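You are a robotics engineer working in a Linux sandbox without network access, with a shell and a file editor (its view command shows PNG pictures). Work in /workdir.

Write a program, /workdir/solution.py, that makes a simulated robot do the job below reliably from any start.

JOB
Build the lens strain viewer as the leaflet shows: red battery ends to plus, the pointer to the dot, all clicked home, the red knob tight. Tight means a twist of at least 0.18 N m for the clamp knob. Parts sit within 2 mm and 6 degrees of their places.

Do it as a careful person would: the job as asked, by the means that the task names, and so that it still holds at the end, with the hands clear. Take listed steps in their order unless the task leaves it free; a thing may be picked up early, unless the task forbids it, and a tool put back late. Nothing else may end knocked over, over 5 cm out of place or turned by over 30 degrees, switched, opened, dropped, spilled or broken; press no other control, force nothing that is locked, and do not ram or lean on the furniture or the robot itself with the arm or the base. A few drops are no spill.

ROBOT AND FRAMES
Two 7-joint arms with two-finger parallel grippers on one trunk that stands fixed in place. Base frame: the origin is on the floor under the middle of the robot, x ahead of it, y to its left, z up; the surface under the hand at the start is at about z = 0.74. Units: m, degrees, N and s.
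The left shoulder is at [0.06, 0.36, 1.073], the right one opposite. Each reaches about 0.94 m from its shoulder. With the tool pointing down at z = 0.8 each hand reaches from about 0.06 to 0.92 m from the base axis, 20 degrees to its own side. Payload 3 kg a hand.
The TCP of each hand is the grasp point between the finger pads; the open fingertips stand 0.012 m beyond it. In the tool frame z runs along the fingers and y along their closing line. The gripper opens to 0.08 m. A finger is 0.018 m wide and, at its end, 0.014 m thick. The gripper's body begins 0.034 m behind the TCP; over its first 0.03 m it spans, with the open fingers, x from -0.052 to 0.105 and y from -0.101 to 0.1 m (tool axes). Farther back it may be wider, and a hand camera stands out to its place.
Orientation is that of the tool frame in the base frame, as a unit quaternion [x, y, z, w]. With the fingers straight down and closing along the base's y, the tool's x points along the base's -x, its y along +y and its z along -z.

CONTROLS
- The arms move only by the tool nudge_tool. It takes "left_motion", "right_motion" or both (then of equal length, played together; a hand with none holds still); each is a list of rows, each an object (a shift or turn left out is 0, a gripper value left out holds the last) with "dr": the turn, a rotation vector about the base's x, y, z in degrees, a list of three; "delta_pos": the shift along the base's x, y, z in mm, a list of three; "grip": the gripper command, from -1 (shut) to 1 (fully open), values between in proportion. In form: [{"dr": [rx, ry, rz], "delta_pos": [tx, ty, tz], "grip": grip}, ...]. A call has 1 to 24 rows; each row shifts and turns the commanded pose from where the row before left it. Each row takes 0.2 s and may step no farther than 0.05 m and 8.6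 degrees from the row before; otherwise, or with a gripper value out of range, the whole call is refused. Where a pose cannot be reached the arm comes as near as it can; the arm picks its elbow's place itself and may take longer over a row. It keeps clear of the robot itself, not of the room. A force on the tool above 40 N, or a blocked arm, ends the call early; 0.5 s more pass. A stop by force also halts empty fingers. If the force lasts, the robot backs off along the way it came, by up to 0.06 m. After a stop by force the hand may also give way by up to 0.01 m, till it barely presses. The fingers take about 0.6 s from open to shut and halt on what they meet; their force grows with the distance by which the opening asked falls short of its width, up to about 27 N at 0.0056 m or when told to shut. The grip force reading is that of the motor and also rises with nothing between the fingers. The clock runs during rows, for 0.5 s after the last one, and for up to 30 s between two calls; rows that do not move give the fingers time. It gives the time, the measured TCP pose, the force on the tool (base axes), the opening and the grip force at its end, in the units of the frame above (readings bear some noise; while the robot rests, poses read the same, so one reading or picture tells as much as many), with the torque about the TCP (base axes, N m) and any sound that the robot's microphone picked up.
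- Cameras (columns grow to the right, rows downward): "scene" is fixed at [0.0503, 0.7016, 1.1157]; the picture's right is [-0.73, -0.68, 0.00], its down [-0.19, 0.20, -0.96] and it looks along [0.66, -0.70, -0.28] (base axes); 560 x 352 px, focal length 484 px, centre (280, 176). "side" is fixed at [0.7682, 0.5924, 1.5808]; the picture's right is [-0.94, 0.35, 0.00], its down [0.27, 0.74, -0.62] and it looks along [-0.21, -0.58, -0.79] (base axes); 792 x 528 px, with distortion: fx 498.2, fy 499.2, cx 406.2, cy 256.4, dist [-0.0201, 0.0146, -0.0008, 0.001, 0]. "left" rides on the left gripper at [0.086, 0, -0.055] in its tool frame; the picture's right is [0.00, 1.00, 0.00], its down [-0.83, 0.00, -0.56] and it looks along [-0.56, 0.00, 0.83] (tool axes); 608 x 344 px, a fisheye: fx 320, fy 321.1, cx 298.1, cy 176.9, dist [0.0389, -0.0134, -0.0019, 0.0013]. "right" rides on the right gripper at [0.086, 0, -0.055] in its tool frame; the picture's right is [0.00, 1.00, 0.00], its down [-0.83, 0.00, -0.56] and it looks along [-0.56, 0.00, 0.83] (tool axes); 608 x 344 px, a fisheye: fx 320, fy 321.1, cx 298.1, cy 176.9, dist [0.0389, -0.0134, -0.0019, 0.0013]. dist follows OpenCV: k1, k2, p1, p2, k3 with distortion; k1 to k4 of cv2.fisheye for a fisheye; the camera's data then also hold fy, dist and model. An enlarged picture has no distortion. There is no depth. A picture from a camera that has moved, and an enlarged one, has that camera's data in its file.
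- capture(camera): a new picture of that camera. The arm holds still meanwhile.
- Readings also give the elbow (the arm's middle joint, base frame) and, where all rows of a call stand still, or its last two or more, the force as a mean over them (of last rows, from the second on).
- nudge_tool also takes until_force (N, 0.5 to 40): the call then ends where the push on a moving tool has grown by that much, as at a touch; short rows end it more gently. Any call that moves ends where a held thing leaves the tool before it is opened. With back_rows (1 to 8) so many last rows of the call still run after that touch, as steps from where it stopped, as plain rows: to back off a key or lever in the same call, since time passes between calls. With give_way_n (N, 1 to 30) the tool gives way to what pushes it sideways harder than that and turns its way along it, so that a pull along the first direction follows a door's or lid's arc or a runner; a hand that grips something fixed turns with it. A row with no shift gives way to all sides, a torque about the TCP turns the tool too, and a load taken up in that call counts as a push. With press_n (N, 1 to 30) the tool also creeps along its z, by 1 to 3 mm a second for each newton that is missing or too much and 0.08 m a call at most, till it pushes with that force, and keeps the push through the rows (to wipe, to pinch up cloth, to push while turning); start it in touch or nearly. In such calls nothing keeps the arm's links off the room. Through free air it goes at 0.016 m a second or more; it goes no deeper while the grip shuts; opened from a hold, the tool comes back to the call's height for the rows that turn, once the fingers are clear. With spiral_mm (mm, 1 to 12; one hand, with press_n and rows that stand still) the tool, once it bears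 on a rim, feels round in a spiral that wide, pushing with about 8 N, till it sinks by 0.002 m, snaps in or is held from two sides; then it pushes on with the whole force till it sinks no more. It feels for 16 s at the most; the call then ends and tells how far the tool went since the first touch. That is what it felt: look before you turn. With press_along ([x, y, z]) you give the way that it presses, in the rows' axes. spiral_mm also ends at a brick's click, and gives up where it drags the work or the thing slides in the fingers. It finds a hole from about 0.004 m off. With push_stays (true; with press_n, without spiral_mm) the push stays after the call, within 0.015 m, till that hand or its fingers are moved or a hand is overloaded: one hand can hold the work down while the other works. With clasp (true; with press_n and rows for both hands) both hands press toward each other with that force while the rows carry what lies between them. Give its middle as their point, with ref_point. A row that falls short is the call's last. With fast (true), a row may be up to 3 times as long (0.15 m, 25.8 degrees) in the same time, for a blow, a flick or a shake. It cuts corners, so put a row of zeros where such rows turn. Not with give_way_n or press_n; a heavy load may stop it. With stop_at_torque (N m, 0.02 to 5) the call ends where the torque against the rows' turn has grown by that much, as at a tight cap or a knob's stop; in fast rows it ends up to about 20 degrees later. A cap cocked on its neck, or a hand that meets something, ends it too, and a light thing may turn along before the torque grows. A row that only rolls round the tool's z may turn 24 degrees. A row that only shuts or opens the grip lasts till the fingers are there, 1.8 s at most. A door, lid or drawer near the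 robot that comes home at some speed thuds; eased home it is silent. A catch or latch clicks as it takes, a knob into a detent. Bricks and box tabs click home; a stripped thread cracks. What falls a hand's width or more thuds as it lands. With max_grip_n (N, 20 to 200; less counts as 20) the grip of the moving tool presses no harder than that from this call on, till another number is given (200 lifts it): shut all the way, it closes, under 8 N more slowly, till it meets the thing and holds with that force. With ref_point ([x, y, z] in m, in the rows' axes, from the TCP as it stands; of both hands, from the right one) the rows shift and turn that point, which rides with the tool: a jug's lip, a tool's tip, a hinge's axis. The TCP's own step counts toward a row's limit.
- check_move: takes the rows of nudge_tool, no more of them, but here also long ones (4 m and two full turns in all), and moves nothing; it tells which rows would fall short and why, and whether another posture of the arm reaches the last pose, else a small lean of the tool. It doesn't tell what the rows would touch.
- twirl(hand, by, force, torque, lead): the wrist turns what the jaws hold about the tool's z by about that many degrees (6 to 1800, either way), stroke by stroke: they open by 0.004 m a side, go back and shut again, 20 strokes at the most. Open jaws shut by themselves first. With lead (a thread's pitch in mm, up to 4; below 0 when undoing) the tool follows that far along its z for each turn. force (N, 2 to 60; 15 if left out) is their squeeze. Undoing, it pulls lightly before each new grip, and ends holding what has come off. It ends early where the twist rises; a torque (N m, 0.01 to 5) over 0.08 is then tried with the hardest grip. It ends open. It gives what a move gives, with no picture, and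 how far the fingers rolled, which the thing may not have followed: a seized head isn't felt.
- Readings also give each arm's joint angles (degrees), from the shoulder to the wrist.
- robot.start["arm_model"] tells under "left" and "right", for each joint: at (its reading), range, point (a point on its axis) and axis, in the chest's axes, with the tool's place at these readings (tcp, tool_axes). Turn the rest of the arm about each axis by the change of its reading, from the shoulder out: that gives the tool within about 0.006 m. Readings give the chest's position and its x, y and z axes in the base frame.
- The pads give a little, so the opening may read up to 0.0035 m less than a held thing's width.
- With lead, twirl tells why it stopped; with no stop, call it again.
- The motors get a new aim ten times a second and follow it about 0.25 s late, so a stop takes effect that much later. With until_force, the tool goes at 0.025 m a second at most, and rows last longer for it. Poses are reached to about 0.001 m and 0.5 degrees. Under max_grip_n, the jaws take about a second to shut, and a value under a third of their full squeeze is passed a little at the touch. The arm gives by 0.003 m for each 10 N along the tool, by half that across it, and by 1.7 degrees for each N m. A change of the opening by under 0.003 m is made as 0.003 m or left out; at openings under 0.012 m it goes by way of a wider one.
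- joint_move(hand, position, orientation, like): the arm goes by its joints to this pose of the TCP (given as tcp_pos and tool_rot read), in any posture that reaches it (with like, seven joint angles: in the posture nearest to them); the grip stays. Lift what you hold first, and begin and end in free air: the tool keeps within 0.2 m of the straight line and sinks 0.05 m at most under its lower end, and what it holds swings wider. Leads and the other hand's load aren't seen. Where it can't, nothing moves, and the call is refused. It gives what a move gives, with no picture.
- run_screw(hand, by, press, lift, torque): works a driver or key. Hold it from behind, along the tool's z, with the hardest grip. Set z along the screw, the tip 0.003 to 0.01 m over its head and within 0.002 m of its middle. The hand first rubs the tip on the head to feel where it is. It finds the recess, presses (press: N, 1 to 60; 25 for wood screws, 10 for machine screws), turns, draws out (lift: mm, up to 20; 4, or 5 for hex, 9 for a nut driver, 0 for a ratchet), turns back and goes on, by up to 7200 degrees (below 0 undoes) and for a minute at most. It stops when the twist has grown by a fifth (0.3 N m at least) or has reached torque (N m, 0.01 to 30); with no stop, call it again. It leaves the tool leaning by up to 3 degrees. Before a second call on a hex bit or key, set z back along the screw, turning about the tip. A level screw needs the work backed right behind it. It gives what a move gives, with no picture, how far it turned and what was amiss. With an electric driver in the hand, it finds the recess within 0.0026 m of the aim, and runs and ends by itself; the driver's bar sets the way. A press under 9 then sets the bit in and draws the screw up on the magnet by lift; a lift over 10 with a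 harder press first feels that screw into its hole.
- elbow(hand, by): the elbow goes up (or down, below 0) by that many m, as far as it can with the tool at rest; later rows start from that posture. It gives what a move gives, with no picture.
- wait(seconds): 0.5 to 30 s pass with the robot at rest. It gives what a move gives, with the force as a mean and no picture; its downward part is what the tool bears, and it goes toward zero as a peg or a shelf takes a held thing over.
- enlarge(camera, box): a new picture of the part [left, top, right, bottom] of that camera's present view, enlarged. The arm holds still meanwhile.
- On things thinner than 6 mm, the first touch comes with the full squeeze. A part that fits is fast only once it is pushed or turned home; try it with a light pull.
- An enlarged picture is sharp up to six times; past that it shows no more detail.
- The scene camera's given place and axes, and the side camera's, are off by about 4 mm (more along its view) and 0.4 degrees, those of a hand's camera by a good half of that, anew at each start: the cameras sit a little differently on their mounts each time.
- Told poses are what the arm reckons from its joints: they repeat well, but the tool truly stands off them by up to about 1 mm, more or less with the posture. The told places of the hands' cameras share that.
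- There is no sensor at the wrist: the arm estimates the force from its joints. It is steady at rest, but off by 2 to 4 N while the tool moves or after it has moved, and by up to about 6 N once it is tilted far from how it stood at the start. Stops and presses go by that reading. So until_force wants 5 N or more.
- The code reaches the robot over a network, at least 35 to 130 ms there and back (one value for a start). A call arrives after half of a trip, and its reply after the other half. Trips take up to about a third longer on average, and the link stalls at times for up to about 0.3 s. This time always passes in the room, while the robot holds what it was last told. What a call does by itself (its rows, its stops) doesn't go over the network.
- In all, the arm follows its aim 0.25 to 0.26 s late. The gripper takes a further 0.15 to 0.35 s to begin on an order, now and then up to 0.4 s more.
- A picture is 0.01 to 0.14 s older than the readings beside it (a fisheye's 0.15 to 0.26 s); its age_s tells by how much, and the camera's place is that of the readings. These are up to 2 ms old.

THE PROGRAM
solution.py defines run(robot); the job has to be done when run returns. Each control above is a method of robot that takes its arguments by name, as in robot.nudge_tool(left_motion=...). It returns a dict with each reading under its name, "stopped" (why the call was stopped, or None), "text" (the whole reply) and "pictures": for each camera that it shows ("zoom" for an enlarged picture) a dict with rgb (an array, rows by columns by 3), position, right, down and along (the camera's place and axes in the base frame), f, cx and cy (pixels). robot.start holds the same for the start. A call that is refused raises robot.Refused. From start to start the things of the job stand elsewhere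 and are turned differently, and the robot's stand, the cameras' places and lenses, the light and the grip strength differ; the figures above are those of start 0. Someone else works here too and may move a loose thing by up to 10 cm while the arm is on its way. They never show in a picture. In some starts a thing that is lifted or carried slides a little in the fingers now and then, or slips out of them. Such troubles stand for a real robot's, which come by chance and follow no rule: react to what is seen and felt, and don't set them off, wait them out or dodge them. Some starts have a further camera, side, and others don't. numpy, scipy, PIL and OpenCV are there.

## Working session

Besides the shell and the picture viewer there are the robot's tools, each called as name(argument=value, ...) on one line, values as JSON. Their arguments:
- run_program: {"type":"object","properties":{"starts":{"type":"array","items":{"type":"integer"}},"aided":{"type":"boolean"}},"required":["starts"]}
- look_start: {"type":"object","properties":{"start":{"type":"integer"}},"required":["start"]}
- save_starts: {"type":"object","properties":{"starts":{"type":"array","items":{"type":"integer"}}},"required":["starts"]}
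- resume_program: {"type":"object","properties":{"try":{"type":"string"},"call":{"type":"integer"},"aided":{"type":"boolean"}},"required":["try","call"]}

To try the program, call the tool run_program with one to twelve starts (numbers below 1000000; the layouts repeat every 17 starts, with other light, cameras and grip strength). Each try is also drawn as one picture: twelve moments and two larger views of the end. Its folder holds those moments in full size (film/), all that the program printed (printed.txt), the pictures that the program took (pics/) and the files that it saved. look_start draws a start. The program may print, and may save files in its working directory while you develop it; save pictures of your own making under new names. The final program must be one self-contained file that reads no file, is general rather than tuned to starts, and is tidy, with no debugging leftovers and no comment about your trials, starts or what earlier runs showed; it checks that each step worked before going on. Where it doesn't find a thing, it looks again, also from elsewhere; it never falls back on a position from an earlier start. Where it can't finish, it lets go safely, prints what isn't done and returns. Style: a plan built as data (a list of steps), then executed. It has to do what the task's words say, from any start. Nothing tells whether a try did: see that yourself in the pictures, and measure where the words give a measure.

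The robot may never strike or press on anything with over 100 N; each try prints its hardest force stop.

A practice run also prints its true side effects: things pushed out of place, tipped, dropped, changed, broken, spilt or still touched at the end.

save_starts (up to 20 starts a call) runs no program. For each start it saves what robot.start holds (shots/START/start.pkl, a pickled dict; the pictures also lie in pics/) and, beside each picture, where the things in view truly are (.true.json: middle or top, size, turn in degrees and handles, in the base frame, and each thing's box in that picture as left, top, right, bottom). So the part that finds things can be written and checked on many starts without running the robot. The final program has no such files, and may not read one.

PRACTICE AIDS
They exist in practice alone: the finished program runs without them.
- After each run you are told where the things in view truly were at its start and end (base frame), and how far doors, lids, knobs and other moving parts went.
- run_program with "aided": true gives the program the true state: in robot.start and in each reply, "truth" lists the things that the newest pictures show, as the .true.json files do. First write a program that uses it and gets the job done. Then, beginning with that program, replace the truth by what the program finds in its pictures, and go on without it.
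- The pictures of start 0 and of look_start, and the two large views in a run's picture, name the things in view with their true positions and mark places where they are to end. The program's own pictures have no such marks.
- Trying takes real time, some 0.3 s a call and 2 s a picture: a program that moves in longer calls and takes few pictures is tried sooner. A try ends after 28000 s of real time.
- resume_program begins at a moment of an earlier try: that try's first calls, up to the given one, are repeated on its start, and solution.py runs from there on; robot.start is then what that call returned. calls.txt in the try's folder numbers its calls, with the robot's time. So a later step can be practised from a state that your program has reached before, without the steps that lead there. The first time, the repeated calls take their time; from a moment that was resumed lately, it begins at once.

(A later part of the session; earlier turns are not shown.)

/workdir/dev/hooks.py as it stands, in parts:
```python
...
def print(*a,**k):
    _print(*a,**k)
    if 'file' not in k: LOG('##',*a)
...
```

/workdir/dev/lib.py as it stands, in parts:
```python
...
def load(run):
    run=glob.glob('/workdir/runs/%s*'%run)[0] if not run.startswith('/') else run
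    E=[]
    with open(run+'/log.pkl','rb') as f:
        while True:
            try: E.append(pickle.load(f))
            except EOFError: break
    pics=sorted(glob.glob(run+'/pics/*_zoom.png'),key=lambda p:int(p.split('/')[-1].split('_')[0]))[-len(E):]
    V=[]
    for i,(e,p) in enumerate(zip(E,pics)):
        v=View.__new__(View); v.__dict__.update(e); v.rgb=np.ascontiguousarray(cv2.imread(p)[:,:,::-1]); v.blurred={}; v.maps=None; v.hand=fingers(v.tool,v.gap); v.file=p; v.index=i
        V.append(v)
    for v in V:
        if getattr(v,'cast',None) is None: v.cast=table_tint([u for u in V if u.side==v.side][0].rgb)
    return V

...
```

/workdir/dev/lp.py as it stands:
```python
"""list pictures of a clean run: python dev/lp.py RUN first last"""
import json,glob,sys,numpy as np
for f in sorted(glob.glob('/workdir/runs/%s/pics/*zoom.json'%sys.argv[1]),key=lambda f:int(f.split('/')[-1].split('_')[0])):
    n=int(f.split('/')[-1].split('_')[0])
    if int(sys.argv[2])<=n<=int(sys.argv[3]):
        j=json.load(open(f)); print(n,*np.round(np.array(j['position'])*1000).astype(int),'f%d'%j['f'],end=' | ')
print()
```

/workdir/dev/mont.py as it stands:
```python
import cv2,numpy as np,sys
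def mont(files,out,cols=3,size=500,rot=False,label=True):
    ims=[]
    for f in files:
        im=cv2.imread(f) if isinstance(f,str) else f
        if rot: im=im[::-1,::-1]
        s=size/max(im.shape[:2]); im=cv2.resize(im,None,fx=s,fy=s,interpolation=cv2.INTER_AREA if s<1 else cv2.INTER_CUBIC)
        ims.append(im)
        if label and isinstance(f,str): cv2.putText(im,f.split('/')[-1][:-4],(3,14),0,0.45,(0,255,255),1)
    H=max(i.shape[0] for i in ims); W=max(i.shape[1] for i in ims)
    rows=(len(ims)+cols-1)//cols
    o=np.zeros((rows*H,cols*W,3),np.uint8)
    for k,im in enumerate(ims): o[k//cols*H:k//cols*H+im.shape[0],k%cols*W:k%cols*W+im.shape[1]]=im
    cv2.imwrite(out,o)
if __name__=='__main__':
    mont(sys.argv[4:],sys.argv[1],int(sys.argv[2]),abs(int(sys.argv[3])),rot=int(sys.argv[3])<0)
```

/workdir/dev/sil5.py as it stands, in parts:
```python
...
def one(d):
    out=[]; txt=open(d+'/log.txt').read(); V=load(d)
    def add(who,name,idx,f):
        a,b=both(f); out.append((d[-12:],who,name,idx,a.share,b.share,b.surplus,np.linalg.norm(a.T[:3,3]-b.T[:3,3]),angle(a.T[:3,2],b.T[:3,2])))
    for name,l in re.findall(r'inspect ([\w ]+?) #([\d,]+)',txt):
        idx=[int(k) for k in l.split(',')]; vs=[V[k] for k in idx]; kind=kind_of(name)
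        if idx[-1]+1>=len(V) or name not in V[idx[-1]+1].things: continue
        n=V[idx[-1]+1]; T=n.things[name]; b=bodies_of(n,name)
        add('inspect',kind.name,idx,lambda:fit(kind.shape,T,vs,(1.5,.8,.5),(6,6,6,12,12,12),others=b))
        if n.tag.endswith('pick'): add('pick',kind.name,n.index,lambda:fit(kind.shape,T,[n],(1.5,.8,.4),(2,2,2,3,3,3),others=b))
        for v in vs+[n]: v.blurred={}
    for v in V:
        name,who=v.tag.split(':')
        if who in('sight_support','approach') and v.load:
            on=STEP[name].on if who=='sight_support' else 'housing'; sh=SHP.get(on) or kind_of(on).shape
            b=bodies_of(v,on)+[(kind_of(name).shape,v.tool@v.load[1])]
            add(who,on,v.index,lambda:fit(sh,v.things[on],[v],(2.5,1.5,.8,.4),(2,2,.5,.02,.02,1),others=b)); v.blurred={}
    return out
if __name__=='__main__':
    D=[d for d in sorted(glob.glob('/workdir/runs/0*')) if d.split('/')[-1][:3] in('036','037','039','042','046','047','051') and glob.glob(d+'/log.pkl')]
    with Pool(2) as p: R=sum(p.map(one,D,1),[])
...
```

run_program(starts=[260,264,265,266,267,268])

```text
start 260: the program ran to its end; ended at 1263 s after 742 calls; force stops 0; side effects: none; picture: runs/063_start260/film.png
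truly, at the start (base frame, m): diffuser cup middle [0.638, -0.34, 0.766], turned 43.0 degrees; teal filter ring middle [0.482, -0.317, 0.758], turned 75.0 degrees; filter arm middle [0.602, 0.416, 0.771], turned -85.0 degrees; yellow filter ring middle [0.67, -0.214, 0.761], turned -155.0 degrees; eyepiece middle [0.535, -0.22, 0.766], turned 80.0 degrees; battery middle [0.509, 0.149, 0.747], turned 37.0 degrees; battery middle [0.362, 0.402, 0.747], turned -139.0 degrees; battery cover middle [0.529, 0.314, 0.761], turned -91.0 degrees; lamp module middle [0.527, -0.11, 0.763], turned -58.0 degrees; square column middle [0.608, 0.294, 0.821], turned -85.0 degrees; clamp knob middle [0.462, -0.155, 0.759], turned 92.0 degrees; dimmer knob middle [0.433, -0.112, 0.752], turned 83.0 degrees; right strain viewer parts board middle [0.568, -0.219, 0.75], turned -96.0 degrees; left strain viewer parts board middle [0.531, 0.368, 0.755], turned -85.0 degrees; viewer housing middle [0.579, 0.055, 0.764], turned -90.0 degrees; strain viewer leaflet middle [0.836, -0.067, 0.873], turned -95.0 degrees
truly, at the end (base frame, m): diffuser cup middle [0.609, 0.055, 0.792], turned 37.0 degrees; teal filter ring middle [0.61, 0.055, 0.804], turned 75.0 degrees; filter arm middle [0.609, 0.083, 0.87], turned -90.0 degrees; yellow filter ring middle [0.61, 0.056, 0.87], turned -140.0 degrees; eyepiece middle [0.609, 0.056, 0.886], turned 80.0 degrees; battery middle [0.541, 0.084, 0.767], turned -90.0 degrees; battery middle [0.541, 0.027, 0.766], turned -90.0 degrees; battery cover middle [0.541, 0.055, 0.783], turned 90.0 degrees; lamp module middle [0.609, 0.056, 0.79], turned -90.0 degrees; square column middle [0.61, 0.123, 0.829], turned 0.0 degrees; clamp knob middle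 [0.61, 0.123, 0.89], turned 98.0 degrees; dimmer knob middle [0.611, -0.011, 0.786], turned -90.0 degrees
battery 1: the left arm was stopped: stopped in row 2 (left hand): the held thing left the tool; the commanded pose is now the measured one
battery 1: built in
battery 2: built in
cover: the cover slipped from its grip
cover: built in
dimmer knob: it is no longer where it was
dimmer knob: built in
lamp: built in
diffuser cup: built in
teal ring: built in
column: built in
filter arm: the left arm was stopped: stopped (left hand): the held thing left the tool; the commanded pose is now the measured one
filter arm: built in
clamp knob: built in
yellow ring: built in
eyepiece: built in

start 264: the program ran to its end; ended at 965 s after 537 calls; force stops 0; side effects: none; picture: runs/063_start264/film.png
truly, at the start (base frame, m): diffuser cup middle [0.436, -0.214, 0.766], turned -91.0 degrees; teal filter ring middle [0.454, -0.339, 0.758], turned -135.0 degrees; filter arm middle [0.617, 0.314, 0.771], turned -92.0 degrees; yellow filter ring middle [0.55, -0.387, 0.758], turned -177.0 degrees; eyepiece middle [0.576, -0.187, 0.766], turned -7.0 degrees; battery middle [0.421, 0.364, 0.759], turned 147.0 degrees; battery middle [0.516, 0.182, 0.759], turned -178.0 degrees; battery cover middle [0.526, 0.273, 0.761], turned -101.0 degrees; lamp module middle [0.653, -0.35, 0.763], turned 135.0 degrees; square column middle [0.608, 0.192, 0.821], turned -92.0 degrees; clamp knob middle [0.502, -0.193, 0.759], turned 171.0 degrees; dimmer knob middle [0.651, -0.213, 0.76], turned -105.0 degrees; right strain viewer parts board middle [0.55, -0.254, 0.75], turned -91.0 degrees; viewer housing middle [0.579, 0.005, 0.764], turned -90.0 degrees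; left strain viewer parts board middle [0.541, 0.274, 0.755], turned -92.0 degrees
truly, at the end (base frame, m): diffuser cup middle [0.609, 0.005, 0.792], turned -97.0 degrees; teal filter ring middle [0.609, 0.005, 0.804], turned -166.0 degrees; filter arm middle [0.609, 0.032, 0.87], turned -90.0 degrees; yellow filter ring middle [0.609, 0.006, 0.87], turned 138.0 degrees; eyepiece middle [0.61, 0.006, 0.886], turned -6.0 degrees; battery middle [0.541, -0.024, 0.767], turned -90.0 degrees; battery middle [0.541, 0.034, 0.766], turned -90.0 degrees; battery cover middle [0.541, 0.005, 0.783], turned -90.0 degrees; lamp module middle [0.609, 0.005, 0.79], turned 90.0 degrees; square column middle [0.609, 0.073, 0.829], turned -90.0 degrees; clamp knob middle [0.609, 0.073, 0.89], turned -162.0 degrees; dimmer knob middle [0.611, -0.061, 0.786], turned -91.0 degrees
battery 1: built in
battery 2: built in
cover: built in
dimmer knob: built in
lamp: built in
diffuser cup: built in
teal ring: built in
column: built in
filter arm: built in
clamp knob: built in
yellow ring: built in
eyepiece: built in

start 265: the program ran to its end; ended at 1054 s after 592 calls; force stops 1, the hardest at 40 N; side effects: none; picture: runs/063_start265/film.png
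truly, at the start (base frame, m): diffuser cup middle [0.358, -0.37, 0.76], turned 88.0 degrees; teal filter ring middle [0.38, -0.442, 0.758], turned 70.0 degrees; filter arm middle [0.561, 0.255, 0.771], turned -92.0 degrees; yellow filter ring middle [0.621, -0.404, 0.761], turned 4.0 degrees; eyepiece middle [0.521, -0.413, 0.766], turned -16.0 degrees; battery middle [0.378, 0.18, 0.759], turned 43.0 degrees; battery middle [0.461, 0.093, 0.759], turned 147.0 degrees; battery cover middle [0.472, 0.266, 0.761], turned -92.0 degrees; lamp module middle [0.487, -0.199, 0.753], turned 31.0 degrees; square column middle [0.553, 0.134, 0.821], turned -92.0 degrees; clamp knob middle [0.405, -0.242, 0.75], turned 4.0 degrees; dimmer knob middle [0.485, -0.504, 0.76], turned 60.0 degrees; right strain viewer parts board middle [0.503, -0.381, 0.75], turned -91.0 degrees; viewer housing middle [0.529, -0.095, 0.764], turned -90.0 degrees; left strain viewer parts board middle [0.485, 0.216, 0.755], turned -92.0 degrees
truly, at the end (base frame, m): diffuser cup middle [0.559, -0.095, 0.792], turned 163.0 degrees; teal filter ring middle [0.56, -0.095, 0.804], turned 70.0 degrees; filter arm middle [0.56, -0.068, 0.87], turned -90.0 degrees; yellow filter ring middle [0.56, -0.095, 0.87], turned 6.0 degrees; eyepiece middle [0.56, -0.094, 0.886], turned -18.0 degrees; battery middle [0.491, -0.066, 0.766], turned -90.0 degrees; battery middle [0.491, -0.124, 0.767], turned -90.0 degrees; battery cover middle [0.491, -0.095, 0.783], turned -90.0 degrees; lamp module middle [0.559, -0.095, 0.79], turned -90.0 degrees; square column middle [0.559, -0.027, 0.829], turned -90.0 degrees; clamp knob middle [0.559, -0.027, 0.89], turned -39.0 degrees; dimmer knob middle [0.561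, -0.161, 0.786], turned -90.0 degrees
battery 1: built in
battery 2: built in
cover: built in
dimmer knob: built in
lamp: built in
diffuser cup: built in
teal ring: built in
column: built in
filter arm: built in
clamp knob: built in
yellow ring: built in
eyepiece: built in

start 266: the program ran to its end; ended at 1079 s after 593 calls; force stops 0; side effects: none; picture: runs/063_start266/film.png
truly, at the start (base frame, m): diffuser cup middle [0.637, -0.206, 0.766], turned -147.0 degrees; teal filter ring middle [0.541, -0.228, 0.758], turned 174.0 degrees; filter arm middle [0.64, 0.332, 0.771], turned -84.0 degrees; yellow filter ring middle [0.683, -0.327, 0.761], turned -122.0 degrees; eyepiece middle [0.534, -0.379, 0.766], turned -163.0 degrees; battery middle [0.541, 0.386, 0.759], turned 9.0 degrees; battery middle [0.703, 0.159, 0.755], turned -95.0 degrees; battery cover middle [0.48, 0.171, 0.761], turned 173.0 degrees; lamp module middle [0.572, -0.161, 0.763], turned -162.0 degrees; square column middle [0.647, 0.21, 0.821], turned -84.0 degrees; clamp knob middle [0.721, -0.206, 0.759], turned -175.0 degrees; dimmer knob middle [0.647, -0.407, 0.752], turned 178.0 degrees; right strain viewer parts board middle [0.611, -0.269, 0.75], turned -92.0 degrees; left strain viewer parts board middle [0.57, 0.283, 0.755], turned -84.0 degrees; viewer housing middle [0.629, 0.005, 0.764], turned -90.0 degrees; strain viewer leaflet middle [0.896, -0.026, 0.873], turned -97.0 degrees
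truly, at the end (base frame, m): diffuser cup middle [0.659, 0.006, 0.792], turned -148.0 degrees; teal filter ring middle [0.659, 0.007, 0.804], turned 155.0 degrees; filter arm middle [0.659, 0.033, 0.87], turned -90.0 degrees; yellow filter ring middle [0.659, 0.007, 0.87], turned -120.0 degrees; eyepiece middle [0.659, 0.007, 0.886], turned -163.0 degrees; battery middle [0.591, 0.035, 0.766], turned -90.0 degrees; battery middle [0.591, -0.023, 0.766], turned -90.0 degrees; battery cover middle [0.591, 0.006, 0.783], turned 90.0 degrees; lamp module middle [0.659, 0.006, 0.79], turned -90.0 degrees; square column middle [0.659, 0.074, 0.829], turned 0.0 degrees; clamp knob middle [0.659, 0.074, 0.89], turned -157.0 degrees; dimmer knob middle [0.661, -0.06, 0.786], turned -90.0 degrees
battery 1: built in
battery 2: built in
cover: built in
dimmer knob: built in
lamp: built in
diffuser cup: built in
teal ring: built in
column: built in
filter arm: built in
clamp knob: built in
yellow ring: built in
eyepiece: built in

start 267: the program ran to its end; ended at 952 s after 524 calls; force stops 0; side effects: none; picture: runs/063_start267/film.png
truly, at the start (base frame, m): diffuser cup middle [0.586, -0.086, 0.762], turned 61.0 degrees; teal filter ring middle [0.648, -0.248, 0.758], turned 133.0 degrees; filter arm middle [0.609, 0.369, 0.771], turned -102.0 degrees; yellow filter ring middle [0.546, -0.18, 0.761], turned -90.0 degrees; eyepiece middle [0.409, -0.268, 0.76], turned -22.0 degrees; battery middle [0.442, 0.435, 0.759], turned 14.0 degrees; battery middle [0.456, 0.237, 0.759], turned -52.0 degrees; battery cover middle [0.522, 0.395, 0.761], turned -102.0 degrees; lamp module middle [0.478, -0.249, 0.763], turned -116.0 degrees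; square column middle [0.579, 0.25, 0.821], turned -102.0 degrees; clamp knob middle [0.685, -0.156, 0.75], turned 39.0 degrees; dimmer knob middle [0.432, -0.183, 0.76], turned -72.0 degrees; left strain viewer parts board middle [0.527, 0.343, 0.755], turned -102.0 degrees; viewer housing middle [0.579, 0.055, 0.764], turned -90.0 degrees; right strain viewer parts board middle [0.549, -0.225, 0.75], turned -90.0 degrees; strain viewer leaflet middle [0.897, 0.053, 0.873], turned -74.0 degrees
truly, at the end (base frame, m): diffuser cup middle [0.609, 0.055, 0.792], turned 3.0 degrees; teal filter ring middle [0.609, 0.055, 0.804], turned 136.0 degrees; filter arm middle [0.608, 0.082, 0.87], turned -90.0 degrees; yellow filter ring middle [0.609, 0.055, 0.87], turned -85.0 degrees; eyepiece middle [0.608, 0.055, 0.886], turned 26.0 degrees; battery middle [0.54, 0.083, 0.766], turned -90.0 degrees; battery middle [0.541, 0.026, 0.766], turned -90.0 degrees; battery cover middle [0.541, 0.054, 0.783], turned -89.0 degrees; lamp module middle [0.609, 0.055, 0.79], turned -90.0 degrees; square column middle [0.608, 0.123, 0.829], turned -180.0 degrees; clamp knob middle [0.608, 0.123, 0.89], turned 98.0 degrees; dimmer knob middle [0.611, -0.011, 0.786], turned -90.0 degrees
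battery 1: built in
battery 2: built in
cover: built in
dimmer knob: built in
lamp: built in
diffuser cup: built in
teal ring: built in
column: built in
filter arm: built in
clamp knob: built in
yellow ring: built in
eyepiece: built in

start 268: the program ran to its end; ended at 1044 s after 579 calls; force stops 0; side effects: none; picture: runs/063_start268/film.png
truly, at the start (base frame, m): diffuser cup middle [0.409, -0.288, 0.766], turned -69.0 degrees; teal filter ring middle [0.519, -0.318, 0.758], turned 79.0 degrees; filter arm middle [0.513, 0.372, 0.771], turned -96.0 degrees; yellow filter ring middle [0.451, -0.194, 0.761], turned 26.0 degrees; eyepiece middle [0.571, -0.148, 0.76], turned -90.0 degrees; battery middle [0.556, 0.231, 0.747], turned 86.0 degrees; battery middle [0.443, 0.247, 0.759], turned 34.0 degrees; battery cover middle [0.317, 0.283, 0.761], turned -28.0 degrees; lamp module middle [0.346, -0.16, 0.764], turned -80.0 degrees; square column middle [0.494, 0.252, 0.821], turned -96.0 degrees; clamp knob middle [0.432, -0.107, 0.759], turned 40.0 degrees; dimmer knob middle [0.405, -0.349, 0.76], turned 177.0 degrees; viewer housing middle [0.479, 0.055, 0.764], turned -90.0 degrees; right strain viewer parts board middle [0.444, -0.229, 0.75], turned -80.0 degrees; left strain viewer parts board middle [0.434, 0.339, 0.755], turned -96.0 degrees; strain viewer leaflet middle [0.719, -0.006, 0.873], turned -94.0 degrees
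truly, at the end (base frame, m): diffuser cup middle [0.509, 0.056, 0.792], turned -69.0 degrees; teal filter ring middle [0.509, 0.057, 0.804], turned 77.0 degrees; filter arm middle [0.509, 0.083, 0.87], turned -89.0 degrees; yellow filter ring middle [0.509, 0.056, 0.87], turned 27.0 degrees; eyepiece middle [0.509, 0.056, 0.886], turned -55.0 degrees; battery middle [0.44, 0.084, 0.767], turned -89.0 degrees; battery middle [0.441, 0.026, 0.766], turned -90.0 degrees; battery cover middle [0.441, 0.055, 0.783], turned -89.0 degrees; lamp module middle [0.509, 0.056, 0.79], turned -90.0 degrees; square column middle [0.508, 0.124, 0.829], turned -179.0 degrees; clamp knob middle [0.508, 0.124, 0.89], turned 22.0 degrees; dimmer knob middle [0.511, -0.01, 0.786], turned -89.0 degrees
battery 1: built in
battery 2: built in
cover: built in
dimmer knob: built in
lamp: built in
diffuser cup: built in
teal ring: built in
column: built in
filter arm: built in
clamp knob: built in
yellow ring: built in
eyepiece: built in
```

run_program(starts=[269,271,272,273,274,275])

```text
start 269: the program ran to its end; ended at 1207 s after 714 calls; force stops 0; side effects: none; picture: runs/064_start269/film.png
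truly, at the start (base frame, m): diffuser cup middle [0.561, -0.241, 0.766], turned -11.0 degrees; teal filter ring middle [0.476, -0.447, 0.758], turned 124.0 degrees; filter arm middle [0.604, 0.316, 0.771], turned -84.0 degrees; yellow filter ring middle [0.549, -0.327, 0.761], turned -50.0 degrees; eyepiece middle [0.561, -0.465, 0.76], turned 66.0 degrees; battery middle [0.469, 0.17, 0.759], turned 161.0 degrees; battery middle [0.654, 0.156, 0.759], turned -174.0 degrees; battery cover middle [0.493, 0.313, 0.761], turned -49.0 degrees; lamp module middle [0.427, -0.221, 0.763], turned 146.0 degrees; square column middle [0.612, 0.194, 0.821], turned -84.0 degrees; clamp knob middle [0.676, -0.198, 0.754], turned -86.0 degrees; dimmer knob middle [0.683, -0.278, 0.752], turned -84.0 degrees; left strain viewer parts board middle [0.534, 0.266, 0.755], turned -84.0 degrees; right strain viewer parts board middle [0.547, -0.327, 0.75], turned -85.0 degrees; viewer housing middle [0.579, -0.045, 0.764], turned -90.0 degrees; strain viewer leaflet middle [0.803, -0.011, 0.873], turned -91.0 degrees
truly, at the end (base frame, m): diffuser cup middle [0.609, -0.043, 0.792], turned -15.0 degrees; teal filter ring middle [0.61, -0.044, 0.804], turned 124.0 degrees; filter arm middle [0.61, -0.016, 0.87], turned -90.0 degrees; yellow filter ring middle [0.61, -0.043, 0.87], turned -80.0 degrees; eyepiece middle [0.609, -0.043, 0.886], turned 20.0 degrees; battery middle [0.541, -0.071, 0.766], turned -90.0 degrees; battery middle [0.541, -0.014, 0.767], turned -90.0 degrees; battery cover middle [0.541, -0.043, 0.783], turned -91.0 degrees; lamp module middle [0.609, -0.043, 0.79], turned 90.0 degrees; square column middle [0.61, 0.025, 0.829], turned 0.0 degrees;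 clamp knob middle [0.61, 0.025, 0.89], turned 35.0 degrees; dimmer knob middle [0.61, -0.109, 0.786], turned -90.0 degrees
battery 1: built in
battery 2: built in
cover: built in
dimmer knob: the right arm was stopped: stopped (right hand): the held thing left the tool; the commanded pose is now the measured one
dimmer knob: built in
lamp: built in
diffuser cup: built in
teal ring: built in
column: built in
filter arm: built in
clamp knob: built in
yellow ring: it did not come up with the hand
yellow ring: built in
eyepiece: built in

start 271: the program ran to its end; ended at 1147 s after 663 calls; force stops 0; side effects: none; picture: runs/064_start271/film.png
truly, at the start (base frame, m): diffuser cup middle [0.685, -0.373, 0.766], turned 72.0 degrees; teal filter ring middle [0.542, -0.146, 0.758], turned -68.0 degrees; filter arm middle [0.648, 0.316, 0.771], turned -92.0 degrees; yellow filter ring middle [0.543, -0.289, 0.761], turned 55.0 degrees; eyepiece middle [0.608, -0.382, 0.766], turned -123.0 degrees; battery middle [0.548, 0.188, 0.759], turned -11.0 degrees; battery middle [0.467, 0.23, 0.759], turned 159.0 degrees; battery cover middle [0.566, 0.368, 0.761], turned 89.0 degrees; lamp module middle [0.754, -0.27, 0.753], turned -52.0 degrees; square column middle [0.639, 0.194, 0.821], turned -92.0 degrees; clamp knob middle [0.465, -0.206, 0.753], turned 127.0 degrees; dimmer knob middle [0.462, -0.273, 0.753], turned -158.0 degrees; left strain viewer parts board middle [0.572, 0.277, 0.755], turned -92.0 degrees; viewer housing middle [0.629, 0.005, 0.764], turned -90.0 degrees; right strain viewer parts board middle [0.599, -0.275, 0.75], turned -90.0 degrees
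truly, at the end (base frame, m): diffuser cup middle [0.659, 0.006, 0.792], turned 65.0 degrees; teal filter ring middle [0.659, 0.006, 0.804], turned -116.0 degrees; filter arm middle [0.66, 0.033, 0.87], turned -90.0 degrees; yellow filter ring middle [0.659, 0.006, 0.87], turned 55.0 degrees; eyepiece middle [0.659, 0.006, 0.886], turned -122.0 degrees; battery middle [0.591, -0.023, 0.766], turned -90.0 degrees; battery middle [0.591, 0.035, 0.766], turned -90.0 degrees; battery cover middle [0.591, 0.006, 0.783], turned 90.0 degrees; lamp module middle [0.659, 0.006, 0.79], turned -90.0 degrees; square column middle [0.66, 0.074, 0.829], turned -90.0 degrees; clamp knob middle [0.66, 0.073, 0.89], turned -7.0 degrees; dimmer knob middle [0.661, -0.06, 0.786], turned -92.0 degrees
battery 1: built in
battery 2: built in
cover: built in
dimmer knob: built in
lamp: built in
diffuser cup: built in
teal ring: built in
column: built in
filter arm: built in
clamp knob: built in
yellow ring: built in
eyepiece: built in

start 272: the program ran to its end; ended at 1091 s after 631 calls; force stops 0; side effects: none; picture: runs/064_start272/film.png
truly, at the start (base frame, m): diffuser cup middle [0.573, -0.337, 0.766], turned 91.0 degrees; teal filter ring middle [0.618, -0.41, 0.757], turned 25.0 degrees; filter arm middle [0.724, 0.327, 0.771], turned -90.0 degrees; yellow filter ring middle [0.768, -0.153, 0.757], turned -171.0 degrees; eyepiece middle [0.738, -0.425, 0.762], turned 6.0 degrees; battery middle [0.496, 0.246, 0.747], turned -68.0 degrees; battery middle [0.527, 0.183, 0.759], turned -126.0 degrees; battery cover middle [0.625, 0.266, 0.761], turned 72.0 degrees; lamp module middle [0.814, -0.254, 0.751], turned -55.0 degrees; square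 column middle [0.719, 0.205, 0.821], turned -90.0 degrees; clamp knob middle [0.673, -0.139, 0.75], turned 157.0 degrees; dimmer knob middle [0.643, -0.341, 0.76], turned -157.0 degrees; left strain viewer parts board middle [0.649, 0.285, 0.755], turned -90.0 degrees; right strain viewer parts board middle [0.645, -0.278, 0.75], turned -85.0 degrees; viewer housing middle [0.679, 0.005, 0.764], turned -90.0 degrees
truly, at the end (base frame, m): diffuser cup middle [0.709, 0.005, 0.792], turned 99.0 degrees; teal filter ring middle [0.709, 0.005, 0.804], turned -22.0 degrees; filter arm middle [0.71, 0.032, 0.87], turned -90.0 degrees; yellow filter ring middle [0.71, 0.006, 0.87], turned -144.0 degrees; eyepiece middle [0.709, 0.006, 0.886], turned -167.0 degrees; battery middle [0.641, 0.034, 0.767], turned -90.0 degrees; battery middle [0.641, -0.023, 0.766], turned -90.0 degrees; battery cover middle [0.641, 0.005, 0.783], turned 90.0 degrees; lamp module middle [0.709, 0.005, 0.79], turned -90.0 degrees; square column middle [0.709, 0.073, 0.829], turned 0.0 degrees; clamp knob middle [0.709, 0.073, 0.89], turned 109.0 degrees; dimmer knob middle [0.711, -0.061, 0.786], turned -90.0 degrees
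battery 1: built in
battery 2: built in
cover: built in
dimmer knob: built in
lamp: built in
diffuser cup: built in
teal ring: built in
column: built in
filter arm: built in
clamp knob: built in
yellow ring: built in
eyepiece: built in

start 273: the program ran to its end; ended at 1204 s after 633 calls; force stops 0; side effects: none; picture: runs/064_start273/film.png
truly, at the start (base frame, m): diffuser cup middle [0.459, -0.328, 0.761], turned -111.0 degrees; teal filter ring middle [0.566, -0.407, 0.756], turned -48.0 degrees; filter arm middle [0.674, 0.327, 0.771], turned -90.0 degrees; yellow filter ring middle [0.476, -0.198, 0.761], turned 21.0 degrees; eyepiece middle [0.672, -0.314, 0.766], turned 33.0 degrees; battery middle [0.661, 0.478, 0.747], turned -167.0 degrees; battery middle [0.612, 0.119, 0.747], turned -52.0 degrees; battery cover middle [0.468, 0.42, 0.757], turned -167.0 degrees; lamp module middle [0.663, -0.472, 0.751], turned -85.0 degrees; square column middle [0.669, 0.205, 0.821], turned -90.0 degrees; clamp knob middle [0.599, -0.171, 0.759], turned -160.0 degrees; dimmer knob middle [0.542, -0.212, 0.76], turned 66.0 degrees; left strain viewer parts board middle [0.599, 0.285, 0.755], turned -90.0 degrees; viewer housing middle [0.629, 0.005, 0.764], turned -90.0 degrees; right strain viewer parts board middle [0.599, -0.275, 0.75], turned -90.0 degrees
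truly, at the end (base frame, m): diffuser cup middle [0.658, 0.006, 0.792], turned -66.0 degrees; teal filter ring middle [0.657, 0.006, 0.804], turned -95.0 degrees; filter arm middle [0.655, 0.033, 0.87], turned -93.0 degrees; yellow filter ring middle [0.654, 0.006, 0.87], turned 22.0 degrees; eyepiece middle [0.654, 0.005, 0.886], turned 30.0 degrees; battery middle [0.589, -0.023, 0.766], turned -90.0 degrees; battery middle [0.589, 0.034, 0.766], turned -90.0 degrees; battery cover middle [0.589, 0.006, 0.783], turned 90.0 degrees; lamp module middle [0.657, 0.005, 0.79], turned -90.0 degrees; square column middle [0.657, 0.074, 0.829], turned 180.0 degrees; clamp knob middle [0.657, 0.074, 0.89], turned -176.0 degrees; dimmer knob middle [0.659, -0.06, 0.786], turned -90.0 degrees
battery 1: built in
battery 2: built in
cover: built in
dimmer knob: built in
lamp: built in
diffuser cup: built in
teal ring: built in
column: built in
filter arm: built in
clamp knob: built in
yellow ring: built in
eyepiece: built in

start 274: the program ran to its end; ended at 1057 s after 605 calls; force stops 0; side effects: none; picture: runs/064_start274/film.png
truly, at the start (base frame, m): diffuser cup middle [0.484, -0.28, 0.766], turned -83.0 degrees; teal filter ring middle [0.684, -0.302, 0.758], turned 110.0 degrees; filter arm middle [0.629, 0.385, 0.771], turned -81.0 degrees; yellow filter ring middle [0.466, -0.152, 0.758], turned -170.0 degrees; eyepiece middle [0.559, -0.331, 0.766], turned -139.0 degrees; battery middle [0.468, 0.324, 0.759], turned -6.0 degrees; battery middle [0.502, 0.216, 0.759], turned 44.0 degrees; battery cover middle [0.528, 0.452, 0.761], turned 84.0 degrees; lamp module middle [0.72, -0.161, 0.763], turned -149.0 degrees; square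 column middle [0.642, 0.264, 0.821], turned -81.0 degrees; clamp knob middle [0.638, -0.119, 0.759], turned -112.0 degrees; dimmer knob middle [0.543, -0.122, 0.76], turned 76.0 degrees; right strain viewer parts board middle [0.588, -0.221, 0.75], turned -101.0 degrees; left strain viewer parts board middle [0.561, 0.332, 0.755], turned -81.0 degrees; viewer housing middle [0.629, 0.055, 0.764], turned -90.0 degrees; strain viewer leaflet middle [0.915, 0.104, 0.873], turned -72.0 degrees
truly, at the end (base frame, m): diffuser cup middle [0.659, 0.055, 0.792], turned -83.0 degrees; teal filter ring middle [0.66, 0.055, 0.804], turned 85.0 degrees; filter arm middle [0.657, 0.081, 0.87], turned -93.0 degrees; yellow filter ring middle [0.655, 0.054, 0.87], turned 61.0 degrees; eyepiece middle [0.655, 0.054, 0.886], turned -141.0 degrees; battery middle [0.591, 0.083, 0.766], turned -90.0 degrees; battery middle [0.591, 0.025, 0.766], turned -90.0 degrees; battery cover middle [0.591, 0.054, 0.783], turned 90.0 degrees; lamp module middle [0.659, 0.054, 0.79], turned -90.0 degrees; square column middle [0.659, 0.122, 0.829], turned -90.0 degrees; clamp knob middle [0.659, 0.122, 0.89], turned -108.0 degrees; dimmer knob middle [0.662, -0.012, 0.786], turned -90.0 degrees
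battery 1: built in
battery 2: built in
cover: built in
dimmer knob: built in
lamp: built in
diffuser cup: it is no longer where it was
diffuser cup: built in
teal ring: built in
column: built in
filter arm: built in
clamp knob: built in
yellow ring: built in
eyepiece: built in

start 275: the program ran to its end; ended at 1300 s after 705 calls; force stops 0; side effects: none; picture: runs/064_start275/film.png
truly, at the start (base frame, m): diffuser cup middle [0.503, -0.243, 0.766], turned 7.0 degrees; teal filter ring middle [0.527, -0.356, 0.756], turned 130.0 degrees; filter arm middle [0.556, 0.378, 0.771], turned -88.0 degrees; yellow filter ring middle [0.44, -0.348, 0.761], turned -22.0 degrees; eyepiece middle [0.462, -0.138, 0.766], turned 30.0 degrees; battery middle [0.681, 0.227, 0.747], turned -77.0 degrees; battery middle [0.543, 0.159, 0.747], turned 164.0 degrees; battery cover middle [0.45, 0.398, 0.761], turned 63.0 degrees; lamp module middle [0.575, -0.049, 0.751], turned 64.0 degrees; square column middle [0.556, 0.256, 0.821], turned -88.0 degrees; clamp knob middle [0.366, -0.291, 0.753], turned 108.0 degrees; dimmer knob middle [0.555, -0.188, 0.76], turned 24.0 degrees; left strain viewer parts board middle [0.482, 0.333, 0.755], turned -88.0 degrees; right strain viewer parts board middle [0.499, -0.225, 0.75], turned -90.0 degrees; viewer housing middle [0.529, 0.055, 0.764], turned -90.0 degrees; strain viewer leaflet middle [0.83, 0.135, 0.873], turned -76.0 degrees
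truly, at the end (base frame, m): diffuser cup middle [0.559, 0.056, 0.792], turned 0.0 degrees; teal filter ring middle [0.56, 0.056, 0.804], turned 83.0 degrees; filter arm middle [0.559, 0.082, 0.87], turned -90.0 degrees; yellow filter ring middle [0.559, 0.056, 0.87], turned -22.0 degrees; eyepiece middle [0.56, 0.055, 0.886], turned 36.0 degrees; battery middle [0.491, 0.026, 0.766], turned -90.0 degrees; battery middle [0.491, 0.084, 0.766], turned -90.0 degrees; battery cover middle [0.491, 0.055, 0.783], turned 90.0 degrees; lamp module middle [0.559, 0.055, 0.79], turned -90.0 degrees; square column middle [0.559, 0.123, 0.829], turned -90.0 degrees; clamp knob middle [0.559, 0.123, 0.89], turned 152.0 degrees; dimmer knob middle [0.561, -0.011, 0.786], turned -90.0 degrees
battery 1: built in
battery 2: built in
cover: built in
dimmer knob: built in
lamp: built in
diffuser cup: built in
teal ring: built in
column: built in
filter arm: built in
clamp knob: built in
yellow ring: built in
eyepiece: built in
```

```bash
cd /workdir && cd dev && cat > sw1.py <<'E'
from lib import *
for d in sorted(glob.glob('/workdir/runs/0*')):
    if not glob.glob(d+'/state_yellow_ring.pkl') or d.split('/')[-1][:3]<'030': continue
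    E=[]
    with open(d+'/log.pkl','rb') as f:
        while True:
            try: E.append(pickle.load(f))
            except EOFError: break
    row=[]
    for e in E:
        if e['tag'] in('filter arm:confirm','clamp knob:sight_support','clamp knob:confirm','eyepiece:confirm'):
            t={x['name']:x for x in e['truth'] or []}
            if 'filter arm' in t and 'square column' in t:
                row.append('%s %.1f/%s'%(e['tag'][:2]+e['tag'].split(':')[1][:2],(t['filter arm']['yaw']-t['square column']['yaw']+45)%90-45,t['filter arm']['tilt']))
    tw=[l[l.index('twirl')+6:] for l in open(d+'/log.txt') if '! twirl' in l]
    print(d[-12:],row,len(tw))
E
python sw1.py; grep -h "twirl" ../runs/034_start73/log.txt ../runs/037_start105/log.txt | cut -c1-300
```

```text
/033_start53 ['fico 0.0/2', 'clsi 0.0/2', 'clco 0.0/0', 'eyco 0.0/0'] 3
/033_start65 ['fico 0.0/2', 'clsi 0.0/2', 'clco 0.0/0', 'eyco 0.0/0'] 3
/034_start72 ['fico 0.0/2', 'clsi 0.0/2', 'clco 0.0/0', 'eyco 0.0/0'] 3
/034_start73 ['fico 0.0/2', 'clsi 0.0/2', 'clco -3.0/0'] 3
/034_start74 ['fico 0.0/2', 'clsi 0.0/2', 'clco 0.0/0', 'eyco 0.0/0'] 3
/034_start75 ['fico 0.0/2', 'clsi 0.0/2', 'clco 0.0/0', 'eyco 0.0/0'] 3
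/035_start68 ['fico 0.0/2', 'clsi 0.0/2', 'clco 0.0/0', 'eyco 0.0/0'] 3
/035_start76 ['fico 0.0/2', 'clsi 0.0/2', 'clsi 0.0/2', 'clsi 0.0/2', 'clco 0.0/0', 'eyco 0.0/0'] 3
/035_start77 ['fico 0.0/2', 'clsi 0.0/2', 'clco 0.0/0', 'eyco 0.0/0'] 3
/035_start79 ['fico 0.0/2', 'clsi 0.0/2', 'clco 0.0/0', 'eyco 0.0/0'] 3
/035_start80 ['fico 0.0/2', 'clsi 0.0/2', 'clco 0.0/0', 'eyco 0.0/0'] 4
/035_start84 ['fico 0.0/2', 'clsi 0.0/2', 'clco 0.0/0', 'eyco 0.0/0'] 3
/036_start86 ['fico 1.0/2', 'clsi 1.0/2', 'clco 0.0/0', 'eyco 0.0/0'] 3
/036_start90 ['fico 0.0/2', 'clsi 0.0/2', 'clco 0.0/0', 'eyco 0.0/0'] 3
/036_start95 ['fico 0.0/2', 'clsi 0.0/2', 'clco -1.0/0', 'eyco -1.0/0'] 3
/036_start98 ['fico -1.0/2', 'clsi -1.0/2', 'clco -1.0/0', 'eyco -1.0/0'] 3
037_start103 ['fico 0.0/2', 'clsi 0.0/2', 'clco 0.0/0', 'eyco 0.0/0'] 3
037_start105 ['fico 0.0/2', 'clsi 0.0/2', 'clsi 0.0/2', 'clsi 0.0/2', 'clco 0.0/0', 'eyco 0.0/0'] 3
037_start107 ['fico 1.0/2', 'clsi 1.0/2', 'clco 0.0/0', 'eyco 0.0/0'] 3
037_start110 ['fico 0.0/2', 'clsi 0.0/2', 'clco 0.0/0', 'eyco 0.0/0'] 3
037_start115 ['fico 0.0/2', 'clsi 0.0/2', 'clco 0.0/0', 'eyco 0.0/0'] 3
038_start112 ['fico 0.0/2', 'clsi 0.0/2', 'clco 0.0/0', 'eyco 0.0/0'] 3
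039_start119 ['fico 0.0/2', 'clsi 0.0/2', 'clco 0.0/0', 'eyco 0.0/0'] 3
039_start121 ['fico 0.0/2', 'clsi 0.0/2', 'clsi 0.0/2', 'clsi 0.0/2', 'clco 0.0/0', 'eyco 0.0/0'] 3
039_start123 ['fico 0.0/2', 'clsi 0.0/2', 'clco 0.0/0', 'eyco 0.0/0'] 3
039_start128 ['fico 0.0/2', 'clsi 0.0/2', 'clco 0.0/0', 'eyco 0.0/0'] 3
042_start201 ['fico 0.0/2', 'clsi 0.0/2', 'clsi 0.0/2', 'clsi 0.0/2', 'clco 0.0/0', 'eyco 0.0/0'] 3
046_start140 ['fico 0.0/2', 'clsi 0.0/2', 'clco 0.0/0', 'eyco 0.0/0'] 3
046_start142 ['fico 0.0/2', 'clsi 0.0/2', 'clco 0.0/0', 'eyco 0.0/0'] 3
046_start143 ['fico 0.0/2', 'clsi 0.0/2', 'clco 0.0/0', 'eyco 0.0/0'] 3
046_start145 ['fico 0.0/2', 'clsi 0.0/2', 'clco 0.0/0', 'eyco 0.0/0'] 3
047_start140 ['fico 0.0/2', 'clsi 0.0/2', 'clco 0.0/0', 'eyco 0.0/0'] 3
047_start141 ['fico 0.0/2', 'clsi 0.0/2', 'clco 0.0/0', 'eyco 0.0/0'] 3
047_start144 ['fico 0.0/2', 'clsi 0.0/2', 'clco 0.0/0', 'eyco 0.0/0'] 3
051_start222 ['fico 0.0/2', 'clsi 0.0/2', 'clco 0.0/0', 'eyco 0.0/0'] 3
[545 799]     ! twirl ['fingers rolled: 900.0', 'strokes: 7'] [609.8 123.2 899.6] [0.07, -0.09, 0.03]
[546 865]     ! twirl ['fingers rolled: 900.0', 'strokes: 7'] [609.9 123.5 895.4] [-0.11, -0.02, 0.05]
[547 928]     ! twirl ['fingers rolled: 293.0', 'strokes: 8', 'stopped: the twist at the wrist rose to the torque asked for'] [611.2 124.7 895.4] [-0.02, 0.01, 0.14]
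[684 1148]     ! twirl ['fingers rolled: 900.0', 'strokes: 7'] [559.8 124.5 901.8] [0.11, 0.01, -0.09]
[685 1213]     ! twirl ['fingers rolled: 900.0', 'strokes: 7'] [559.3 124.6 899.4] [0.22, 0.02, -0.09]
[686 1259]     ! twirl ['fingers rolled: 354.0', 'strokes: 6', 'stopped: the twist at the wrist rose to the torque asked for'] [559.2 124.2 899. ] [-0.13, -0.04, -0.05]
```

```bash
cd /workdir && for s in 273 274 271; do grep -n twirl runs/064_start$s/calls.txt | tr '\n' ' '; echo; n=$(grep twirl runs/064_start$s/calls.txt | head -1 | cut -d' ' -f1); python dev/lp.py 064_start$s $((n-10)) $((n+95)); done; cat src/h_room.py
```

```text
558:558 978.8 s twirl 559:559 1052.1 s twirl 560:560 1103.0 s twirl 
555 659 158 1019 f648 | 558 658 159 982 f610 | 559 658 159 982 f476 | 571 658 160 968 f640 | 577 510 -204 896 f1229 | 580 671 -232 896 f1228 | 584 538 -232 863 f1425 | 592 599 11 1028 f541 | 595 598 10 980 f1151 | 596 598 10 980 f399 | 611 739 95 983 f1176 | 617 572 -163 912 f1023 | 620 499 -332 883 f1024 | 624 411 -253 868 f993 | 637 598 -58 1005 f510 | 640 590 -53 957 f799 | 641 590 -53 957 f396 | 649 590 -52 967 f865 | 653 569 -315 916 f1021 | 
524:524 847.0 s twirl 525:525 910.6 s twirl 526:526 950.3 s twirl 
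519 658 206 1019 f650 | 522 658 207 982 f608 | 523 658 207 982 f475 | 535 658 207 967 f633 | 541 550 -151 898 f1246 | 544 711 -180 898 f1250 | 548 578 -178 864 f1450 | 556 600 62 1028 f544 | 559 600 61 980 f1177 | 560 600 61 980 f407 | 575 648 39 985 f1221 | 581 545 -218 909 f1039 | 584 362 -239 879 f1038 | 590 504 -159 900 f1057 | 604 602 -7 1004 f512 | 607 592 -3 957 f816 | 608 592 -3 957 f404 | 614 592 -3 968 f886 | 617 508 -420 916 f1038 | 
580:580 930.4 s twirl 581:581 993.7 s twirl 582:582 1038.3 s twirl 
572 492 -205 895 f1502 | 585 531 -283 816 f1178 | 596 555 -294 898 f1255 | 599 697 -212 898 f1257 | 603 542 -277 863 f1463 | 616 599 14 1028 f547 | 619 599 14 980 f1185 | 620 599 14 980 f410 | 635 652 -11 986 f1252 | 640 560 -389 913 f1050 | 643 446 -253 912 f1046 | 647 483 -348 869 f1030 | 660 598 -54 1005 f518 | 663 599 -54 957 f823 | 664 599 -54 957 f407 | 675 600 -54 969 f895 | 


# ---------------------------------------------------------------- the room and the ways through it

class Room:
    """What is known to stand on the table, as (shape, pose) by name, the table's outline and the parts built in.

    `lain` holds the poses in which the part in work has lain so far, and `tried` the tool poses that gripped it.
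    """

    def __init__(self):
        self.things, self.area, self.built = {}, None, []
        self.lain, self.tried = [], []

    def bodies(self, *but):
        return [body for name, body in self.things.items() if name not in but]

    def place(self, name):
        return self.things[name][1]

    def middle(self, name):
        return apply(self.place(name), self.things[name][0].middle)

    def riders(self):
        """The built parts as bodies in the housing's frame."""
        return [(self.things[name][0], inverse(self.place("housing")) @ self.place(name)) for name in self.built]

    def put_housing(self, T):
        self.things.update({name: (shape, T @ at) for name, (shape, at) in zip(self.built, self.riders())})
        self.things["housing"] = (HOUSING, T)

    def correct(self, name, T):
        if name == "housing":
            self.put_housing(T)
        else:
            self.things[name] = (self.things[name][0], T)

    def space(self, points, *but, limit=22):
        """How far each point is from anything. A wall is to the table's right, and another table to its left."""
        space = np.minimum(clearance(points, self.bodies(*but), limit), points[:, 2] - TABLE_HEIGHT)
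        if self.area is None:
            return space
        left = np.maximum(self.area[:, 1].max() - points[:, 1], points[:, 2] - TABLE_HEIGHT - 200)
        return np.minimum(space, np.minimum(points[:, 1] - self.area[:, 1].min(), left))

    def hand_space(self, tool, gap, *but):
        """The least space round the fingers, or round the palm, which is to keep 3 mm farther off."""
        space = self.space(apply(tool, finger_points(gap)), *but).min()
        return space if space < 0 else min(space, self.space(apply(tool, PALM.points), *but).min() - 3)

    def open_above(self, tool, gap, *but):
        """Whether the hand can sink from high up to just over a pose."""
        return all(self.hand_space(shift(z=up) @ tool, gap, *but) > 1 for up in (20, 38, 58, 80, 105, 135))

    def load_space(self, arm, tool):
        return self.space(apply(tool @ arm.load.T, arm.load.shape.points)).min() if arm.load else np.inf

    def arm_space(self, arm, joints):
        centres, radii = arm.chain.links(joints)
        return (self.space(centres, limit=90) - radii).min()

    def posture(self, arm, tool):
        """The joint angles with which the arm reaches the pose and keeps clear, or None."""
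        joints = arm.chain.solve(tool)
        return joints if joints is not None and self.arm_space(arm, joints) > 5 else None

    def route(self, arm, goal):
        """The lowest clear way to the goal: the pose to rise to, the pose to sink from, and the postures for them.

        Both poses are above any loose part, so that one which is not on record is not struck. If need be, they also
        lie inward, away from a wall.
        """
        def space(tool):
            return min(self.hand_space(tool, arm.gap), self.load_space(arm, tool))

        points = np.r_[finger_points(arm.gap), PALM.points]
        if arm.load:
            points = np.r_[points, apply(arm.load.T, arm.load.shape.points)]
        ups = [max(0, TABLE_HEIGHT + 52 - apply(T, points)[:, 2].min()) for T in (arm.aim, goal)]
        least = min(0, self.arm_space(arm, arm.joints) - 4)
        for inward, rise in product((0, 40), (0, 15, 30, 50, 75, 105, 140, 180, 230, 290)):
            height = min(arm.aim[2, 3], goal[2, 3]) + rise
            first, last = (shift(0, -inward * np.sign(T[1, 3]), max(up, height - T[2, 3])) @ T
                           for up, T in zip(ups, (arm.aim, goal)))
            ends = arm.chain.solve(first, -3, arm.joints), arm.chain.solve(last, 2)
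            if ends[0] is None or ends[1] is None:
                continue
            count = int(max(np.abs(ends[1] - ends[0]).max() / 8, apart(first, last)[0] / 20)) + 2
            legs = [(last, goal), (first, arm.aim)] if inward else [(last, goal)]
            if all(space(arm.chain.forward(joints)[0]) > 12 and self.arm_space(arm, joints) > least
                   for joints in np.linspace(*ends, count)) \
                    and all(space(blend(high, low, share)) > min(0.5, space(low) - 0.5)
                            for high, low in legs for share in (0.25, 0.5, 0.75, 0.9)):
                return first, last, ends
        raise Trouble(f"the {arm.side} arm has no clear way")

    def vantages(self, arm, point, distance, count, *but, pitches=(0, -14, 16)):
        """Tool poses, with little travel between them, from which the camera sees a point from different sides."""
        around = point + grid((-8, 8), (-8, 8), [4])
        options = []
        for pitch in pitches:
            for yaw in range(0, 360, 20):
                tool = looking_at(point, distance, yaw, pitch)
                eye = apply(tool, LENS[:3, 3])
                joints = self.posture(arm, tool) if self.hand_space(tool, 80) > 13 else None
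                if joints is not None and arm.chain.slack(joints) > 10:
                    shown = in_sight(around, eye, self.bodies(*but)).mean()
                    options.append((tool, joints, eye - point, 100 * shown - (pitch - pitches[0]) ** 2 / 45))
        chosen, joints = [], arm.joints
        while options and len(chosen) < count:
            scores = [worth - np.abs(other - joints).max() / 8 + min([55] + [angle(way, c[2]) for c in chosen])
                      for _, other, way, worth in options]
            chosen.append(options.pop(int(np.argmax(scores))))
            joints = chosen[-1][1]
        return [option[0] for option in chosen]
```

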